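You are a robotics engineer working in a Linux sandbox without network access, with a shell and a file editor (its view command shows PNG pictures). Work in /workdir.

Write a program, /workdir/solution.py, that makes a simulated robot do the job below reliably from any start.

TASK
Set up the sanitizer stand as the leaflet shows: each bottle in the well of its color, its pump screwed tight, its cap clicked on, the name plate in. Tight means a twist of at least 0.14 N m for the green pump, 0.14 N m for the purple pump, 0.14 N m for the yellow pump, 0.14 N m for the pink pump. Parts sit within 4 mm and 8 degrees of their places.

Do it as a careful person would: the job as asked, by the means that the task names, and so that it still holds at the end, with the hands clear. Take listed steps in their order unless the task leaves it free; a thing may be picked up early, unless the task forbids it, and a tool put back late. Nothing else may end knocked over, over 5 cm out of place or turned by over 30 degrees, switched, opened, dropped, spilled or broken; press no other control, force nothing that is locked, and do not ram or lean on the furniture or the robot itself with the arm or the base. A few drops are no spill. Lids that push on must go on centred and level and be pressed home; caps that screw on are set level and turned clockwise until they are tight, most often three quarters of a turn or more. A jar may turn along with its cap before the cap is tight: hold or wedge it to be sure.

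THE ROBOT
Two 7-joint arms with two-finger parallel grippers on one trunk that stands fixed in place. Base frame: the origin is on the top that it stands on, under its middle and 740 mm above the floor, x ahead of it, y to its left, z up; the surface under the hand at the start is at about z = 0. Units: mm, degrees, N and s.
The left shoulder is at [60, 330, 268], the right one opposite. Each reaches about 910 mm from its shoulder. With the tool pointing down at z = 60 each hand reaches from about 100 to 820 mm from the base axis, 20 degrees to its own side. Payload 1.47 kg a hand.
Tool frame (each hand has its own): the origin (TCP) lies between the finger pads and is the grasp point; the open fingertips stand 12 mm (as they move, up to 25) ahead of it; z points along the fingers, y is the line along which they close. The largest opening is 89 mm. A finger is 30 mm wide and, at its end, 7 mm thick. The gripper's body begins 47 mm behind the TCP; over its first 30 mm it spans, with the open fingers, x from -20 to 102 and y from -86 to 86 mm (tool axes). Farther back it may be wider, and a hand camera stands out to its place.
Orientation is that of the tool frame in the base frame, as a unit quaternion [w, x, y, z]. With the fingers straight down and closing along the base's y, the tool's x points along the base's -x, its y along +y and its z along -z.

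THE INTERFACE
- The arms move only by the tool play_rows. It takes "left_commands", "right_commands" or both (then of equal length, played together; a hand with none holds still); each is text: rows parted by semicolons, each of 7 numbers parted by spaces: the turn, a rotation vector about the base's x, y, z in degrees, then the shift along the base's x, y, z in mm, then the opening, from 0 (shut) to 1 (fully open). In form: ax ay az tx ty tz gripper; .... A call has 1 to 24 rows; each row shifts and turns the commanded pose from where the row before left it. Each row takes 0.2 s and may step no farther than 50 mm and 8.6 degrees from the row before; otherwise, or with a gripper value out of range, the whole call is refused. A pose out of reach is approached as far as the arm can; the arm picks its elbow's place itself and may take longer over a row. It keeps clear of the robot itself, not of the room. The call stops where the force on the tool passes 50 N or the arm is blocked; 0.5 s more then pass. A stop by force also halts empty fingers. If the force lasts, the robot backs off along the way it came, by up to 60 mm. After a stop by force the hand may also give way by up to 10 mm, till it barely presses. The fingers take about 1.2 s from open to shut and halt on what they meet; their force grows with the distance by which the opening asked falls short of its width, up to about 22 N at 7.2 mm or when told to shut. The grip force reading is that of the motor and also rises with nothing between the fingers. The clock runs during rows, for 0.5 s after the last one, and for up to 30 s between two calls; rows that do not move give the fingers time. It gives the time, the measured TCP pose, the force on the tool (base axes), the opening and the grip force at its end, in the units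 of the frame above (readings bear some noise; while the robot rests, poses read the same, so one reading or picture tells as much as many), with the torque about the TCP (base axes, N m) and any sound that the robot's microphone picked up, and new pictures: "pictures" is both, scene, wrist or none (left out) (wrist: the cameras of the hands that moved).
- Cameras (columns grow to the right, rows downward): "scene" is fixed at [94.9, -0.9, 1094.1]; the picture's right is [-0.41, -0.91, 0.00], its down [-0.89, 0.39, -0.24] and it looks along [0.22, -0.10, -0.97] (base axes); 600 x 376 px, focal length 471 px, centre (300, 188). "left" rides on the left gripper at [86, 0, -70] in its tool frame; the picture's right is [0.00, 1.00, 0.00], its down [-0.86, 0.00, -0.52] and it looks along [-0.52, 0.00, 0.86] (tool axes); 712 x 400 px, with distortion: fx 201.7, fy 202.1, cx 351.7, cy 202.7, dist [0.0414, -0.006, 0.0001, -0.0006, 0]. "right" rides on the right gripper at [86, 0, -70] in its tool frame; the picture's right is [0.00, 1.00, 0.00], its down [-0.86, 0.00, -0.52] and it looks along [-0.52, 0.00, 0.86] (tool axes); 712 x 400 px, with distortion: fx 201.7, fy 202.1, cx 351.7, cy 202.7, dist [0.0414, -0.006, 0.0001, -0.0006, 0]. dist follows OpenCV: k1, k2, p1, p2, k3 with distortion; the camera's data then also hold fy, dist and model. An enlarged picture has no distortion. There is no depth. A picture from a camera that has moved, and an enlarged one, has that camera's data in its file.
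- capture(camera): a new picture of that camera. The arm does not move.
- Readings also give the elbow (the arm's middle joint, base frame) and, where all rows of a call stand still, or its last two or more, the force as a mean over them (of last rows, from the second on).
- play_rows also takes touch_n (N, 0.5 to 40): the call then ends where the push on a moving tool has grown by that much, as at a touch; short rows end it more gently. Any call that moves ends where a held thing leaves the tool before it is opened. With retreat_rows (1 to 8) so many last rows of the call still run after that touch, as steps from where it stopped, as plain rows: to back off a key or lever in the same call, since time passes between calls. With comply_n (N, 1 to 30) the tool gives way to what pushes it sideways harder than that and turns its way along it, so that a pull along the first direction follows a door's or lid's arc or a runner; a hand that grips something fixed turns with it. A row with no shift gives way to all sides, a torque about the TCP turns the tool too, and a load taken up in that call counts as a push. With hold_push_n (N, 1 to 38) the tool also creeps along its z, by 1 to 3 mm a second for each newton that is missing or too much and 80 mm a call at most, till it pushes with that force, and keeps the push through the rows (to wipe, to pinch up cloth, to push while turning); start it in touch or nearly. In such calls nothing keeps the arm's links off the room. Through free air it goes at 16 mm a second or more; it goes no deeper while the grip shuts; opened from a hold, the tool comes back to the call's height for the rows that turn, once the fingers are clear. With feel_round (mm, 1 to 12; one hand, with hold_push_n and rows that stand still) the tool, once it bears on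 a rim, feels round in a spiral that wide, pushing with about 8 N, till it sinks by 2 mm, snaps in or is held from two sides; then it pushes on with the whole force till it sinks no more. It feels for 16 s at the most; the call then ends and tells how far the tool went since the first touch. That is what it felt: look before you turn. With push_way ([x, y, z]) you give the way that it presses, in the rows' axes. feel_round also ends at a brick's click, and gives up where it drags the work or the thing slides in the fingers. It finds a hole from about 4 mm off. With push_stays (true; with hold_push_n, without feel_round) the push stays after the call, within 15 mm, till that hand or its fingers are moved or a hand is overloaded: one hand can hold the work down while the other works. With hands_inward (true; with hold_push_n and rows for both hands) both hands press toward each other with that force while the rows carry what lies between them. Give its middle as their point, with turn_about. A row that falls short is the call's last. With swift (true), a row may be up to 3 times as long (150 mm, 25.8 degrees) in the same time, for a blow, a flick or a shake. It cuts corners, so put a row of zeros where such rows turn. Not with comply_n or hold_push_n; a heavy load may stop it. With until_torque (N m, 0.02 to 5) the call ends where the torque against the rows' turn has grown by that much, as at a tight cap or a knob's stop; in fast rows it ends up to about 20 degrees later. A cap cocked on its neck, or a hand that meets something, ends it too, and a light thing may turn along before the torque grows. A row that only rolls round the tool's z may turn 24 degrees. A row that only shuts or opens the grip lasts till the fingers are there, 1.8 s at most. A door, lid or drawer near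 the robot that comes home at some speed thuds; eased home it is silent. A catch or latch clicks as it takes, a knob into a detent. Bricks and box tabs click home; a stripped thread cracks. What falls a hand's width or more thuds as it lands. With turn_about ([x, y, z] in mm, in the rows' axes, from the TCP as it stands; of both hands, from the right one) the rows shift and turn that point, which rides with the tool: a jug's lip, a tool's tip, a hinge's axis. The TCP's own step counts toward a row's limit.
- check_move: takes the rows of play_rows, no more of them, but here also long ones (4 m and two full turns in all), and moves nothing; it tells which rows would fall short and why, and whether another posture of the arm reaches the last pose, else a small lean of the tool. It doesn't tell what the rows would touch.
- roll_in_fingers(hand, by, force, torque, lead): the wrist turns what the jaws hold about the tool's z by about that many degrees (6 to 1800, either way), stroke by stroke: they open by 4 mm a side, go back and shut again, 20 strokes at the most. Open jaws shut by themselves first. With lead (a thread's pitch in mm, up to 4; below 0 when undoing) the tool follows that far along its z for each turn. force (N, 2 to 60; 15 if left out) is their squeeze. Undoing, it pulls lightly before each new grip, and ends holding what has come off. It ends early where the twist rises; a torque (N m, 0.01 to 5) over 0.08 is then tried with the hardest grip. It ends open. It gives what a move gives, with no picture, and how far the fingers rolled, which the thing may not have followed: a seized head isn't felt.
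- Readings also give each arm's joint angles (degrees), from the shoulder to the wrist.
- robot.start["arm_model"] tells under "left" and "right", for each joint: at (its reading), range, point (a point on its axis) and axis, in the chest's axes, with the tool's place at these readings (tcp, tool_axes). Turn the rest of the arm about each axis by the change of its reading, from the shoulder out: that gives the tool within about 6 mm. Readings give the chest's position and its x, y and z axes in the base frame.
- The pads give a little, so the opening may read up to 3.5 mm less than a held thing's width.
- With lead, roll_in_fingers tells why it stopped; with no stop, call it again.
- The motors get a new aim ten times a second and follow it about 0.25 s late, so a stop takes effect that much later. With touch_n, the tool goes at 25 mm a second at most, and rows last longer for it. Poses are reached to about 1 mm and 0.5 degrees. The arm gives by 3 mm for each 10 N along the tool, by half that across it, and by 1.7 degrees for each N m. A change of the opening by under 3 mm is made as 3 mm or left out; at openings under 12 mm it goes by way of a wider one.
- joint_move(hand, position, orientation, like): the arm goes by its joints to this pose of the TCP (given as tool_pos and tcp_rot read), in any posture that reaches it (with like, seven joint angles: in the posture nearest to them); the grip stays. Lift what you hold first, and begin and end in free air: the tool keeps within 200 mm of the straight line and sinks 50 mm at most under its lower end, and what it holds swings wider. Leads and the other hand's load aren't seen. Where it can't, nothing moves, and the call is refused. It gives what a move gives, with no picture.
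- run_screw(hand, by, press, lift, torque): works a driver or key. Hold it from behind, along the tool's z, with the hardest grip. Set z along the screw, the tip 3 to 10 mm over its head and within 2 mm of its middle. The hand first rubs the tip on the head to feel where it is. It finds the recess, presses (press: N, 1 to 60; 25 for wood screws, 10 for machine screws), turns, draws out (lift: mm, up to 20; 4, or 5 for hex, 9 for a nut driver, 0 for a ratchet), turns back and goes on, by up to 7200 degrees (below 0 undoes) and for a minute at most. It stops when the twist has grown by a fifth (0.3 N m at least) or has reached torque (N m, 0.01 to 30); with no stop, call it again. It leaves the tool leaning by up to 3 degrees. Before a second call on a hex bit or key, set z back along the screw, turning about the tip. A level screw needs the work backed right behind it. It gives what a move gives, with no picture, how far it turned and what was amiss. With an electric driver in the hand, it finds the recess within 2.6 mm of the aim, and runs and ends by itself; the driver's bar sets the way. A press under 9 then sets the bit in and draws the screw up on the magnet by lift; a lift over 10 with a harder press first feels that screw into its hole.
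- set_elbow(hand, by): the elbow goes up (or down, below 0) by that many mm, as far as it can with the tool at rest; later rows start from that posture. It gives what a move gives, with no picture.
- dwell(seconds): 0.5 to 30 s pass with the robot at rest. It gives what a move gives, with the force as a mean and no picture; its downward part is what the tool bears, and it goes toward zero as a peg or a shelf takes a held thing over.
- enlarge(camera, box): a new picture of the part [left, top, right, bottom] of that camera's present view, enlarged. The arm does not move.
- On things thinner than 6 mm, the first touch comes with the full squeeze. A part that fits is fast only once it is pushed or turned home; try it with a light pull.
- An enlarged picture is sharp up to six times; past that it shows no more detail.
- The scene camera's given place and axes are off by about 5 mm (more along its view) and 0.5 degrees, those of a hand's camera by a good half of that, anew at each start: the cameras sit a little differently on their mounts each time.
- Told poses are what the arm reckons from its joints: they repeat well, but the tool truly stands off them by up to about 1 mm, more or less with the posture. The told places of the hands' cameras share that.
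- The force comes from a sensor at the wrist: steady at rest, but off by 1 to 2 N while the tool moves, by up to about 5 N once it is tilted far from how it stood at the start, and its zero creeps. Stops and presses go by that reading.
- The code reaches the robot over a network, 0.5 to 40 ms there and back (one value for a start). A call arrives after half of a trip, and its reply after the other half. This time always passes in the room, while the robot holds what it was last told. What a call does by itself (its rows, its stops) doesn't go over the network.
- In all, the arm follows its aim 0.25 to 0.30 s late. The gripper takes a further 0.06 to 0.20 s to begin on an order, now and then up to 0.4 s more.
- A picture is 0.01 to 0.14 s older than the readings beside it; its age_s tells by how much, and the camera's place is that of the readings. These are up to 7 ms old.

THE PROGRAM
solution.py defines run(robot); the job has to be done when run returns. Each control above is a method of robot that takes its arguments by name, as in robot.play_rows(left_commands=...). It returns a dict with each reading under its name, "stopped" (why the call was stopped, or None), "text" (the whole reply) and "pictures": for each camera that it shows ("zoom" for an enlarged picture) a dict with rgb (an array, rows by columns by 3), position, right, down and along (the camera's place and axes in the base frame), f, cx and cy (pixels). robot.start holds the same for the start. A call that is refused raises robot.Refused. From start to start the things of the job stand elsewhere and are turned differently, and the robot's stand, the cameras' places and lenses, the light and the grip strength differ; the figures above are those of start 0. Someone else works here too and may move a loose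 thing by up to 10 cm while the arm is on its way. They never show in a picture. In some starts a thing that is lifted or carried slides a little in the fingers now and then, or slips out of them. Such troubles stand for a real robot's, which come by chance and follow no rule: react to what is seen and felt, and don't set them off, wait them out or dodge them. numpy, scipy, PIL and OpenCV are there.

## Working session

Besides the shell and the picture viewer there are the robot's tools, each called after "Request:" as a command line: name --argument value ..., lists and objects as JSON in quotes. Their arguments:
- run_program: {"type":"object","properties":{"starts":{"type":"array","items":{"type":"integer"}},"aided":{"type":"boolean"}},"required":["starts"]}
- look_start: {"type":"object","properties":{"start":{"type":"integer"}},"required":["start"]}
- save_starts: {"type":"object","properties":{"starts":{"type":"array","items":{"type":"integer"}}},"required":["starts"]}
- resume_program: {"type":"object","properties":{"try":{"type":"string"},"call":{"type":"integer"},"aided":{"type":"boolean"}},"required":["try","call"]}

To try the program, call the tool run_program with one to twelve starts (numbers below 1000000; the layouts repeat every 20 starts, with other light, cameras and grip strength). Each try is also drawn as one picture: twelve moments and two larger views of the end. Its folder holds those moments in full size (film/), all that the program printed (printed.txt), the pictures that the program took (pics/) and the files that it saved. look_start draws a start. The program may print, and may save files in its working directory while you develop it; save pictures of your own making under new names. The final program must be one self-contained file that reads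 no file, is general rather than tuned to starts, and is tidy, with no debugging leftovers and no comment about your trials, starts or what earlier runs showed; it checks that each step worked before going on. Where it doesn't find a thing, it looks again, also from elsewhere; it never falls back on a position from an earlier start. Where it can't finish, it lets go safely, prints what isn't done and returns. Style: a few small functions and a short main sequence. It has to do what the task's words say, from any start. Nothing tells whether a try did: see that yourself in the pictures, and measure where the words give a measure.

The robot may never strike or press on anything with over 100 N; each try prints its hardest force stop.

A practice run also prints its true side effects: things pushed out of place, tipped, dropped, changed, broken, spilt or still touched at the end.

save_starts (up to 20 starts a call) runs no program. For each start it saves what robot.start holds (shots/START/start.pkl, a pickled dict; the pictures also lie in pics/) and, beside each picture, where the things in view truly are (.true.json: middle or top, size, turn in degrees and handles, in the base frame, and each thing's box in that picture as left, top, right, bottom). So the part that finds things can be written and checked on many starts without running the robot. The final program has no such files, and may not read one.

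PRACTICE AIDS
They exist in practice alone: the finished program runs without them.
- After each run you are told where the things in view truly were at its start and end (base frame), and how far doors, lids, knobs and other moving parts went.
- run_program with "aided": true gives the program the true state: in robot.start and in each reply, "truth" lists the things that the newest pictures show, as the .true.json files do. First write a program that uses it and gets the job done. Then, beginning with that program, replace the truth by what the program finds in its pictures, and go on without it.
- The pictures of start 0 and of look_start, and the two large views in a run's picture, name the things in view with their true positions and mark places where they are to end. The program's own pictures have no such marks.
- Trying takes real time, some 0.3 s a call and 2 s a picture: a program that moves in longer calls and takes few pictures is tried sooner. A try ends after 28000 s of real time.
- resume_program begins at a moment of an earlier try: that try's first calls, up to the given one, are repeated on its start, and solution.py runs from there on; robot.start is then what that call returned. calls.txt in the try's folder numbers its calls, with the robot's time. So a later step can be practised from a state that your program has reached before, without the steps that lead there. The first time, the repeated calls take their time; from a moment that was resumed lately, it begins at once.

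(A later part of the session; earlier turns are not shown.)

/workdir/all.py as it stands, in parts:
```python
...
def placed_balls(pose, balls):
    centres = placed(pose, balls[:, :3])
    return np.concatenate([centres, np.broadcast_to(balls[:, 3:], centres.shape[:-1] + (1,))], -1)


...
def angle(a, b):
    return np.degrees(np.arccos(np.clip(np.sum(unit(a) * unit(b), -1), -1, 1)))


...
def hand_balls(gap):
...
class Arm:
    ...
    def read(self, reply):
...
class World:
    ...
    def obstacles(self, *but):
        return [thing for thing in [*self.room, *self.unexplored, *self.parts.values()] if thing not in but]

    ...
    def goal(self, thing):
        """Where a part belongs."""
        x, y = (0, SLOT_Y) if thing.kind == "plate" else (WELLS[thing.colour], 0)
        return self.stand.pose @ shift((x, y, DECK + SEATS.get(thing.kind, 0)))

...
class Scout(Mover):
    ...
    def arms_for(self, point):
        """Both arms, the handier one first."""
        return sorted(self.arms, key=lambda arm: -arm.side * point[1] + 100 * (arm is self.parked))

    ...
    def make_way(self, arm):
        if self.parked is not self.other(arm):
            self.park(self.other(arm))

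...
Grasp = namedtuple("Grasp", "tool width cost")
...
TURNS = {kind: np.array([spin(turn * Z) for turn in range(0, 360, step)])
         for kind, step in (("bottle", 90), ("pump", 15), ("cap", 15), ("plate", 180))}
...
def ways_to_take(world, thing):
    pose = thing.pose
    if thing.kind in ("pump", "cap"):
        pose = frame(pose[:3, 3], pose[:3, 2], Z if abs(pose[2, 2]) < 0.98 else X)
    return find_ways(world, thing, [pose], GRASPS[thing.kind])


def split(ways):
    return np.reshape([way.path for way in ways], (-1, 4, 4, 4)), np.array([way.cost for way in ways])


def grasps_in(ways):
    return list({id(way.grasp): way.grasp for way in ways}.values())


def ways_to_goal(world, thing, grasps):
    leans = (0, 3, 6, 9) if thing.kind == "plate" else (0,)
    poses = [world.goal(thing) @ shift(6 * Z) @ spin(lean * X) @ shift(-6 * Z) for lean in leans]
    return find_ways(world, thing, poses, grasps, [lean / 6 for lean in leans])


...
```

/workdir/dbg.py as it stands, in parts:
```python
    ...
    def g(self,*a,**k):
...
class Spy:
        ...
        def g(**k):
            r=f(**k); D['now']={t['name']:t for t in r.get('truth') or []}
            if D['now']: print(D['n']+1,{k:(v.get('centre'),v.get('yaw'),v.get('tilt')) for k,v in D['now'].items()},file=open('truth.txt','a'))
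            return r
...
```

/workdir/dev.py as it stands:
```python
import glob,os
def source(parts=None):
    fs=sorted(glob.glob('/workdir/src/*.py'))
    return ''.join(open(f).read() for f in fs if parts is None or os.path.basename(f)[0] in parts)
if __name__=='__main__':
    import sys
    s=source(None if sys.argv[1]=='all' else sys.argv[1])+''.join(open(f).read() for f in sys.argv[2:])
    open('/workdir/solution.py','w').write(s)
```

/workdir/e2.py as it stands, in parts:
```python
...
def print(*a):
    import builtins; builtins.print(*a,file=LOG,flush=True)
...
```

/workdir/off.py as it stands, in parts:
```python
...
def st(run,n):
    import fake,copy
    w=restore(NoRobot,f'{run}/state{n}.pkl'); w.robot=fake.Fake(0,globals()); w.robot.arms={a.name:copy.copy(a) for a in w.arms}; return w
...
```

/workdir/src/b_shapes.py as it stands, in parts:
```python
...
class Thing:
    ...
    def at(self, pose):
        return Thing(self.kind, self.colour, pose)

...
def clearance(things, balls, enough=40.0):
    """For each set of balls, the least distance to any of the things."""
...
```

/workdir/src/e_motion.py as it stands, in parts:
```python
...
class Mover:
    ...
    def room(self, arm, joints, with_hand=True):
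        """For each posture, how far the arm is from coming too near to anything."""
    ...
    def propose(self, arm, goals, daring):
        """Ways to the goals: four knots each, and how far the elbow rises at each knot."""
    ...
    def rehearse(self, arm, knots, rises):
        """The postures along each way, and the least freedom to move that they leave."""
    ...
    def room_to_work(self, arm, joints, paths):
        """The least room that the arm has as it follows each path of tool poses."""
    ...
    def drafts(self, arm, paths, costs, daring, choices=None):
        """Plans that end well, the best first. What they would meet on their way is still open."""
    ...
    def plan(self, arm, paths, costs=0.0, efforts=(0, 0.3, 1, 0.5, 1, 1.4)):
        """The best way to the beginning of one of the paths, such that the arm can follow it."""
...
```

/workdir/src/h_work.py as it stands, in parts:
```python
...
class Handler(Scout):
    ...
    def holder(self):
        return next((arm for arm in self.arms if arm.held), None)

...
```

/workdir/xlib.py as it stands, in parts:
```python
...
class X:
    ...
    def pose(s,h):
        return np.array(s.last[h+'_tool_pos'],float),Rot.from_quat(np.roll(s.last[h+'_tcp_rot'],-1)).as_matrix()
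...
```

```bash
cd /workdir && cat > /tmp/u4.py <<'E'
exec(open('/workdir/off.py').read())
def tl(g): return '%+.0f/%d'%(angle(g.tool[:3,2],-Z)*np.sign(g.tool[2,0]+1e-9),g.width)
for run,n,key in (('026_start0',201,('pump','purple')),('026_start3',447,('pump','yellow')),('026_start2',174,('pump','green'))):
    w=st(run,n); W=w.world; t=W.parts[key]; print(run,W.low,W.high,t.pose[:3,3],t.pose[:3,2]*100)
    a=ways_to_take(W,t); b=ways_to_goal(W,t,grasps_in(a))
    print('takes',Counter(tl(x.grasp) for x in a)); print('puts',Counter(tl(x.grasp) for x in b))
    for arm in w.arms:
        w.make_way(arm); print(arm.name,Counter(tl(b[p.choice].grasp) for d in (0,.5,1) for p in (w.drafts(arm,*split(b[:400]),d) if b else [])))
w=st('026_start0',162); arm=w.holder(); W=w.world; t=arm.held; g=Grasp(inv(arm.hold),arm.width,0); print(tl(g),g.tool,len(ways_to_goal(W,t,[g])))
tools=W.goal(t)@TURNS['pump']@g.tool; print(clearance(W.obstacles(t),placed_balls(tools,hand_balls(42.)),20), clearance([t.at(np.eye(4))],placed_balls(g.tool,hand_balls(42.))))
E
python3 /tmp/u4.py; ./G 026_start0 138 162
```

```text
026_start0 [   0. -672.    0.] [744. 572. 200.] [340.3 459.5  15.5] [-70.5 -70.9   0.2]
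takes Counter({'-90/4': 21, '+90/4': 21, '-65/4': 9, '+65/4': 9, '-115/4': 9, '+115/4': 9, '-90/32': 6, '+90/32': 6, '-75/32': 4, '+75/32': 4, '-105/32': 4, '+105/32': 4, '-45/4': 3, '+135/4': 3, '-60/32': 2, '-120/32': 2, '+120/32': 2, '-90/16': 2, '+90/16': 2, '-45/32': 1, '+135/32': 1, '+60/32': 1, '-115/16': 1, '+115/16': 1, '+135/16': 1})
puts Counter({'-60/32': 24, '-45/32': 23, '+60/32': 23, '+75/32': 4, '-75/32': 2})
left Counter({'-60/32': 14, '+60/32': 10, '-45/32': 8})
right Counter({'-45/32': 14, '-60/32': 10, '+60/32': 6})
026_start3 [   0. -584.    0.] [744. 660. 200.] [ 319.7 -459.6   16. ] [-70.4 -71.   -0.2]
takes Counter({'+90/4': 8, '-90/32': 6, '-90/4': 6, '-65/4': 6, '+65/4': 6, '+90/32': 4, '+105/32': 4, '-75/32': 3, '+75/32': 3, '-90/16': 3, '-60/32': 2, '+60/32': 2, '+115/16': 2, '+90/16': 2, '-45/4': 2, '-65/16': 1, '+65/16': 1})
puts Counter({'+65/16': 23, '-65/16': 21, '-60/32': 12, '+60/32': 12, '-75/32': 4, '+75/32': 4})
left Counter({'-60/32': 10, '+65/16': 8, '+60/32': 5, '-65/16': 5})
right Counter({'-65/16': 11, '+65/16': 10, '-60/32': 6, '+60/32': 4})
026_start2 [   0. -528.    0.] [744. 716. 200.] [458.8 -97.9  19.8] [96.4 26.4  4. ]
takes Counter({'-75/32': 7, '-90/32': 6, '+90/32': 6, '-60/32': 5, '+75/32': 4, '-90/16': 4, '-45/32': 2, '+90/16': 2, '-65/16': 2})
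puts Counter({'-60/32': 24, '-45/32': 23, '-65/16': 21, '-75/32': 6, '+75/32': 6})
left Counter({'-60/32': 4, '-65/16': 1, '+75/32': 1, '-45/32': 1, '-75/32': 1})
right Counter({'-65/16': 8, '-60/32': 7, '-45/32': 6})
-74/32 [[ 0.3 -0.  -1.  14.8]
 [-0.  -1.  -0.   0. ]
 [-1.   0.  -0.3  3.7]
 [ 0.   0.   0.   1. ]] 0
[ -5.5  -5.5  -2.2  -2.7  -1.    0.    0.9   0.   -1.   -2.7  -2.2 -11.  -31.4 -11.   -2.2  -2.7  -1.    0.    0.9   0.   -1.   -2.7  -2.2  -5.5] 5.077044486999512
138 fit track pink bottle q 0.89 n 68 [0 0 -0.4 -0.3 0.2 0.] at [339.1 -164.3 16.] err [0.1 -0.3 0.]
138 advance green pump [248s sim 257]
138 advance purple pump [249s sim 257]
138 advance yellow pump [249s sim 257]
138 take yellow pump right cost 27.9 tilt 75 slant 71 [306.1 -221.5 158.8] [302.3 -305 39.6] [252s sim 257]
142 fit track yellow pump q 0.87 n 97 [0 0.5 -0.1 0 -0.5 -0.4] at [313.1 -315.7 33.9] err [-0.4 -1 0.5] tilt 131
149 insert right [270s sim 282]
152 fit track yellow pump q 0.68 n 80 [0 -0.7 0 -0.4 0 -0.5] at [334.8 -101 241.7] err [-1.6 0 -0.8] tilt 1
154 fit track stand q 0.00 n 0 [0 0 0 0 0 0.] at [332.2 -68.8 0.] err [-0.8 -0.6 0.]
154 review [284s sim 292]
162 fit track stand q 0.80 n 890 [0 0 0 0.2 0.2 -0.] at [332.5 -68.5 0.] err [-0.5 -0.3 0.]
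162 fit track green bottle q 0.81 n 173 [0 0 -0.1 0.2 0.1 -0.] at [325.4 27.3 16.] err [0.4 -0.7 -0.]
162 fit track purple bottle q 0.92 n 118 [0 0 0.3 -0.2 -0.6 -0.] at [329.9 -37.2 16.] err [-0.1 -0.2 -0.]
162 fit track yellow bottle q 0.77 n 153 [0 0 0.5 0.2 0.3 -0.] at [335 -100.1 16.] err [-1 -0.1 0.]
162 fit track pink bottle q 0.83 n 162 [0 0 0.1 -0.5 0.3 -0.] at [339.2 -163.9 16.] err [0.2 0.1 0.]
162 SETBACK insert the right arm has no free way
162 advance yellow pump [302s sim 306]
162 insert right [302s sim 306]
162 SETBACK insert the right arm has no free way
162 advance yellow pump [302s sim 306]
162 insert right [302s sim 306]
162 SETBACK insert the right arm has no free way
162 advance yellow pump [302s sim 306]
162 put_aside right [302s sim 306]
```

```bash
cd /workdir && cat > /tmp/u5.py <<'E'
exec(open('/workdir/off.py').read())
def tl(g): return '%+.0f/%d'%(angle(g.tool[:3,2],-Z)*np.sign(g.tool[2,0]+1e-9),g.width)
for run,n,key in (('026_start0',201,('pump','purple')),('026_start3',447,('pump','yellow'))):
    w=st(run,n); W=w.world; t=W.parts[key]
    a=ways_to_take(W,t); arm=w.arms_for(t.middle)[0]; print(arm.joints)
    for x in a:
        if x.grasp.width==32 and abs(x.path[3,2,1])<.1:
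            P=x.path[None]; knots,rises=w.propose(arm,P[[0]*400,0],1); passed,ease=w.rehearse(arm,knots,rises); live=ease>0
            J=passed[live,-1]
            print(tl(x.grasp),x.path[0,:3,3],live.sum(),end=' ')
            if live.any(): 
                r=w.room_to_work(arm,J,P[[0]*len(J)]); r0=w.room(arm,J); print(r.max(),r0.max(),w.room(arm,J,False).max(),J[r.argmax()],w.plan(arm,P) is not None,end='')
            print()
E
python3 /tmp/u5.py
```

```text
[-25.3  -7.7  -2.9 147.7  -0.6  40.   17.4]
-90/32 [340.3 459.5 101.3] 9 12.286174091492285 30.04676055908203 58.0 [-30.4 -18.9   5.9 159.1   3.1  39.9  18.1] True
+90/32 [340.3 459.5 101.3] 4 11.45918772175304 30.04676055908203 58.0 [  -7.1  -19.8  -18.9  159.    -9.7   40.3 -152.4] True
-75/32 [337.4 456.6 100.8] 6 -7.512597181318981 27.24459457397461 58.0 [-31.8 -29.   11.9 171.9  -1.   23.1  25.4] False
+75/32 [337.4 456.6 100.8] 20 8.58442863435721 27.24459457397461 58.0 [  37.3  -59.2  -66.   165.1  -74.8   61.3 -105.3] True
-105/32 [343.2 462.4 100.8] 6 25.26397844438678 27.24459457397461 58.0 [-31.1  -6.9   3.2 145.8   5.8  55.8  13.4] True
+105/32 [343.2 462.4 100.8] 5 -1.178103913106213 27.24459457397461 58.0 [ -13.    -7.2  -14.9  145.8    3.3   55.6 -164.5] True
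-90/32 [340.3 459.6 105.3] 3 12.328382267014433 33.90966033935547 58.0 [-29.5 -19.6   5.  158.9   2.6  40.8  18.4] True
+90/32 [340.3 459.6 105.3] 13 17.228873383577174 33.90966033935547 58.0 [  43.4  -50.4  -69.4  154.5  -54.1   62.8 -118.5] True
-75/32 [336.7 455.9 104.6] 9 2.1112556139812177 30.975875854492188 58.0 [ 18.5 -39.5 -48.6 167.4 -57.4  40.6  64. ] False
+75/32 [336.7 455.9 104.6] 14 8.372036656339645 30.975875854492188 58.0 [  42.9  -71.8  -68.6  164.6  -79.5   74.1 -103.1] True
-105/32 [343.9 463.2 104.6] 10 25.517749461987137 30.975875854492188 58.0 [-26.   -7.3  -1.9 145.4   5.   56.5  14. ] True
+105/32 [343.9 463.2 104.6] 9 30.975875854492188 30.975875854492188 58.0 [  61.5  -72.3  -79.4  139.9  -56.7   89.2 -113.8] True
-60/32 [333.3 452.5 102.7] 0 
-120/32 [347.3 466.6 102.6] 3 28.37320327758789 28.37320327758789 58.0 [-25.4   5.9  -5.2 131.6   8.1  72.    9.9] True
+120/32 [347.3 466.6 102.6] 0 
-60/32 [334.7 453.9  99.2] 0 
-120/32 [345.9 465.1  99.2] 6 25.02783203125 25.02783203125 58.0 [-26.1   6.   -4.4 132.2   8.2  71.3   9.9] True
+120/32 [345.9 465.1  99.2] 0 
-45/32 [330.4 449.6  99.5] 0 
+135/32 [350.2 469.5  99.5] 0 
+60/32 [333.3 452.5 102.7] 0 
[-34.7 -26.1  17.6 152.4  -6.8  59.6 119.7]
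+90/32 [ 319.7 -459.6  156.8] 13 8.885112112977055 28.21890640258789 58.0 [-56.1 -35.3  29.2 157.2  20.   56.2  91.7] True
-90/32 [ 319.7 -459.6  156.8] 9 8.795241523370834 55.0 58.0 [-56.5 -35.5  29.7 157.2  20.4  56.3 -88.5] True
+105/32 [ 322.6 -456.7  156.2] 17 17.4286887727922 48.218170166015625 58.0 [-84.5 -55.5  63.3 150.8  35.4  69.1  82.7] True
-75/32 [ 316.8 -462.5  156.2] 25 5.517950371592274 24.637985229492188 24.637985229492188 [-25.6 -34.3 -11.6 161.2  10.9  50.6 -87.4] True
+75/32 [ 316.8 -462.5  156.2] 10 -1.0 12.730648040771484 24.567840576171875 [-77.3 -41.6  38.1 158.2  44.1  65.4  65.4] False
+90/32 [ 319.7 -459.6  160.8] 11 9.123283421439414 28.212047576904297 58.0 [-60.6 -37.3  33.2 156.6  23.2  58.1  89. ] True
-90/32 [ 319.7 -459.6  160.8] 10 9.107439900920838 55.0 58.0 [  5.9 -36.8 -31.9 156.7 -21.9  57.7 -53.7] True
+105/32 [ 323.3 -456.   160.1] 16 17.246366841119922 48.946563720703125 58.0 [-89.9 -64.9  65.6 149.4  42.3  76.   76. ] True
-75/32 [ 316.1 -463.3  160.1] 21 6.717831805687297 23.870399475097656 23.870399475097656 [-27.9 -34.6  -9.5 160.7  12.3  51.7 -88.6] True
+75/32 [ 316.1 -463.3  160.1] 11 6.84600522166329 11.989002227783203 23.813995361328125 [-30.2 -34.3  -7.2 160.7  13.9  52.   90.1] True
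-60/32 [ 312.7 -466.6  158.1] 27 -21.752071380615234 -21.752071380615234 -21.752071380615234 [ -71.   -32.8   20.9  159.3   45.8   65.9 -123.7] False
+60/32 [ 312.7 -466.6  158.1] 17 -21.817031860351562 -21.817031860351562 -21.817031860351562 [-119.8  -63.7   57.7  155.2   68.4  102.9   36.3] False
-60/32 [ 314.1 -465.2  154.6] 28 -20.33295440673828 -20.33295440673828 -20.33295440673828 [ -60.8  -31.    12.1  160.2   42.2   61.5 -120.4] False
+60/32 [ 314.1 -465.2  154.6] 22 -20.39987564086914 -20.39987564086914 -20.39987564086914 [-110.   -52.5   53.4  156.6   64.    90.6   40.9] False
```

```bash
cd /workdir && X="fit\|advance" ./G 026_start2 292 | uniq | awk '!s[$1 $2 $3]++' | head -40; X="advance" ./G 026_start0 317 331; grep -A1 -h "insert \|put_aside " runs/026_start[013]/log.txt | grep fit | awk '{print $4,$5,$0}' | sed 's/ fit track.* q / q /; s/at \[.*err//; s/  */ /g' | cut -c1-120 | awk '{ if ($0 ~ /[2-9]\.[0-9]|tilt [2-9]$|tilt [1-7][0-9]/) print }'
```

```text
299 find ('bottle', 'pink') [560s sim 590]
430 find ('bottle', 'pink') [919s sim 858]
449 put_aside left [987s sim 907]
449 SETBACK put_aside the left arm has no free way
449 review [987s sim 907]
457 review [1008s sim 923]
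463 finish [1026s sim 934]
463 put_aside left [1026s sim 934]
463 SETBACK put_aside the left arm has no free way
464 END [1029.5562920570374, 937.9]
317 take green pump left cost 16.1 tilt 60 slant 30 [249.6 583.4 102.8] [249.6 583.4 32.8] [850s sim 827]
322 fit track green pump q 0.89 n 97 [0 0.2 0.7 -0.5 1.3 -0.4] at [239.3 584.7 15.2] err [-1.2 0.3 -0.8] tilt 90
327 insert left [863s sim 845]
328  l play [249.5 584.4 263.3] gap 0.0 F [0.2 -0.6 -0.3] heard: thud | the held thing left the tool thud
328 SETBACK insert the held thing left the tool; the commanded pose is now the measured one
328 find ('pump', 'green') [865s sim 847]
purple bottle 84 q 0.88 n 77 [-0. -0.5 -0. -0.4 -0. 2.1] [-0. 0.4 1.2]
yellow pump 166 q 0.57 n 80 [-0. 0.6 0. -0.3 0. -0.2] [-0.1 0. -2.3] tilt 92
purple pump 287 q 0.69 n 62 [ 0. 0.8 0. -0.1 0. 0.5] [-0.4 -0.9 -2.4] tilt 93
yellow pump 610 q 0.62 n 89 [ 0. -0.5 -0. 0.1 -0. -0.1] [ 2.7 0.2 -0. ]
purple pump 754 q 0.70 n 64 [-0. 7.6 -0. 6.7 -0. 1.3] [-1.6 1.4 -1.4] tilt 97
purple pump 775 q 0.67 n 39 [ 0. -2.9 0. -5.5 -0. 6.8] [-0.3 -2.1 -7. ] tilt 1
teal plate 929 q 0.71 n 11 [ 0. -0.1 -0. -0.1 -0. -0.1] [ 0.6 -0.6 -1.7] tilt 9
teal plate 666 q 0.55 n 12 [-0. -0.1 0. -0.1 0. -0. ] [ 0.2 0.2 -2.3] tilt 9
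green pump 149 q 0.66 n 12 [ 0. -0.3 0. 0. -0. 0.1] [ 0.1 0.2 -2.8] tilt 2
pink pump 306 q 0.60 n 76 [ 0. -0. -0. -0.1 -0. 0.4] [ 0. -2.8 1.5] tilt 90
green cap 516 q 0.81 n 17 [-0. 7.1 0. 0.8 0. 1.6] [ 1.9 -0.1 -2.5] tilt 1
teal plate 589 q 0.69 n 11 [-0. -0.1 0. -0.1 0. -0. ] [ 0.5 -0.7 -2.9] tilt 9
```

View /workdir/runs/026_start0/film.png

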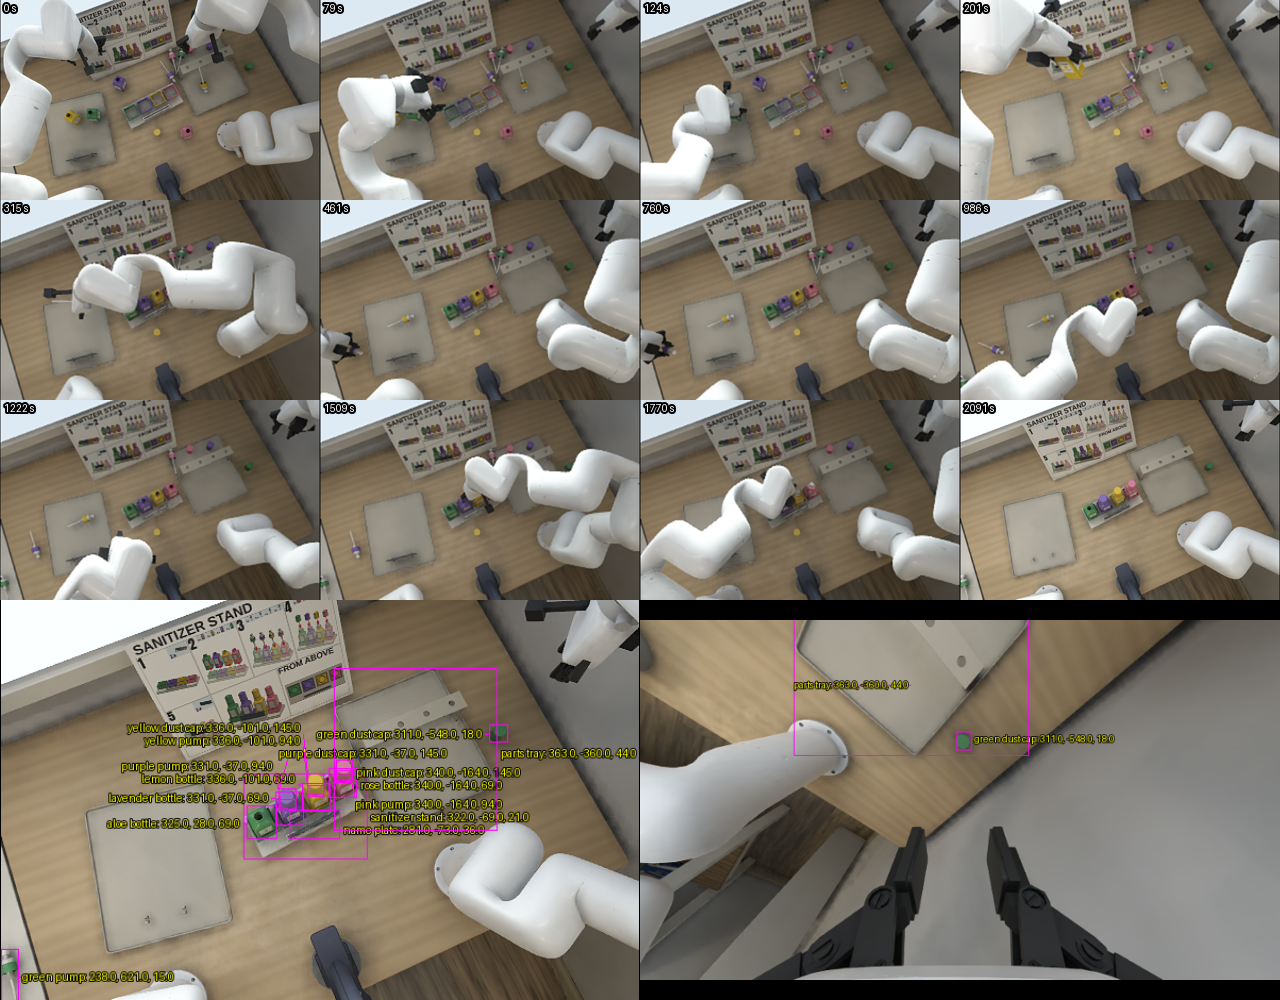

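```bash
cd /workdir && X="advance\|SETB\|fit track green pump\|insert\|put_aside" ./G 026_start2 292 | awk '{print}' | head -30; ./F 026_start2 301 302 303 304 305 306 307 308 309 310 311 312 313 174 135; ls runs/026_start2/f0{29,30,31}*
```

```text
299 fit track stand q 0.66 n 1001 [0 0 -0.3 -0.4 -0.7 -0.] at [325.4 113.1 0.] err [-0.6 1 0.]
299 fit track green bottle q 0.82 n 198 [0 0 0.2 0.2 -0.9 -0.] at [324.9 208.2 16.] err [-0.1 0.2 -0.]
299 fit track purple bottle q 0.85 n 79 [0 0 -1.5 -0.3 0.1 -0.] at [324.9 145.2 16.] err [-0.1 1.2 -0.]
299 fit track purple pump q 0.83 n 94 [0 0 0 0.1 -0.1 -0.] at [325.3 145 117.] err [0.3 1 -0.5]
299 fit track yellow bottle q 0.90 n 151 [0 0 0.2 -0.1 0.8 -0.] at [325.5 81.9 16.] err [-0.5 0.9 0.]
299 fit track pink bottle q 0.29 n 198 [0 0 0.1 -1.4 1.7 -0.] at [324.7 18.8 16.] err [0.7 -0.2 -1.] tilt 3
299 find ('bottle', 'pink') [560s sim 590]
306 fit track pink bottle q 0.02 n 161 [-1.1 -0.8 0.1 -0.2 0.3 -0.] at [325.9 17.4 16.] err [-3.8 -3.6 -2.] tilt 9
310 fit track pink bottle q 0.12 n 268 [-2 -0.5 0.5 0.2 0.5 -0.7] at [326.3 17.7 15.3] err [-3.2 -2.5 -2.8] tilt 8
317 fit track pink bottle q 0.03 n 61 [-0.4 -0.1 0.1 -0.1 0.3 -0.1] at [326 17.4 15.9] err [-1.1 -1.3 -1.1] tilt 4
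321 fit track pink bottle q 0.25 n 97 [-0.4 0 0.6 0.2 0.1 -0.1] at [326.3 17.3 15.9] err [0.3 -1.4 -1.1] tilt 4
329 fit track pink bottle q 0.39 n 195 [-3.4 0.2 0.7 0.1 -0.2 1.] at [326.2 17 17.] err [0.4 1.1 -0.1] tilt 4
333 fit track pink bottle q 0.19 n 169 [-2.7 0.3 0.5 0.4 0.6 0.8] at [326.5 17.8 16.8] err [0.8 1.2 -0.2] tilt 4
342 fit track pink bottle q 0.00 n 47 [0 0 0 0 0 0.] at [326.1 17.1 16.] err [0.1 -1.9 -1.] tilt 4
346 fit track pink bottle q 0.00 n 104 [0 0 0 0 0 0.] at [326.1 17.1 16.] err [0.1 -1.9 -1.] tilt 4
353 fit track pink bottle q 0.00 n 0 [0 0 0 0 0 0.] at [326.1 17.1 16.] err [0.1 -1.9 -1.] tilt 4
357 fit track pink bottle q 0.00 n 9 [0 0 0 0 0 0.] at [326.1 17.1 16.] err [0.1 -1.9 -1.] tilt 4
365 fit track pink bottle q 0.00 n 0 [0 0 0 0 0 0.] at [326.1 17.1 16.] err [0.1 -1.9 -1.] tilt 4
369 fit track pink bottle q 0.00 n 0 [0 0 0 0 0 0.] at [326.1 17.1 16.] err [0.1 -1.9 -1.] tilt 4
377 fit track pink bottle q 0.00 n 0 [0 0 0 0 0 0.] at [326.1 17.1 16.] err [0.1 -1.9 -1.] tilt 4
381 fit track pink bottle q 0.00 n 0 [0 0 0 0 0 0.] at [326.1 17.1 16.] err [0.1 -1.9 -1.] tilt 4
389 fit track pink bottle q 0.00 n 0 [0 0 0 0 0 0.] at [326.1 17.1 16.] err [0.1 -1.9 -1.] tilt 4
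393 fit track pink bottle q 0.00 n 0 [0 0 0 0 0 0.] at [326.1 17.1 16.] err [0.1 -1.9 -1.] tilt 4
400 fit track pink bottle q 0.00 n 0 [0 0 0 0 0 0.] at [326.1 17.1 16.] err [0.1 -1.9 -1.] tilt 4
404 fit track pink bottle q 0.00 n 0 [0 0 0 0 0 0.] at [326.1 17.1 16.] err [0.1 -1.9 -1.] tilt 4
412 fit track pink bottle q 0.00 n 0 [0 0 0 0 0 0.] at [326.1 17.1 16.] err [0.1 -1.9 -1.] tilt 4
416 fit track pink bottle q 0.00 n 0 [0 0 0 0 0 0.] at [326.1 17.1 16.] err [0.1 -1.9 -1.] tilt 4
423 fit track pink bottle q 0.00 n 0 [0 0 0 0 0 0.] at [326.1 17.1 16.] err [0.1 -1.9 -1.] tilt 4
430 fit track pink bottle q 0.00 n 0 [0 0 0 0 0 0.] at [326.1 17.1 16.] err [0.1 -1.9 -1.] tilt 4
430 find ('bottle', 'pink') [919s sim 858]
runs/026_start2/f0291pump.jpg
runs/026_start2/f0295bottle.jpg
runs/026_start2/f0295pump.jpg
runs/026_start2/f0295stand.jpg
runs/026_start2/f0299bottle.jpg
runs/026_start2/f0299pump.jpg
runs/026_start2/f0299stand.jpg
runs/026_start2/f0302bottle.jpg
runs/026_start2/f0306bottle.jpg
runs/026_start2/f0310bottle.jpg
runs/026_start2/f0313bottle.jpg
runs/026_start2/f0317bottle.jpg
```

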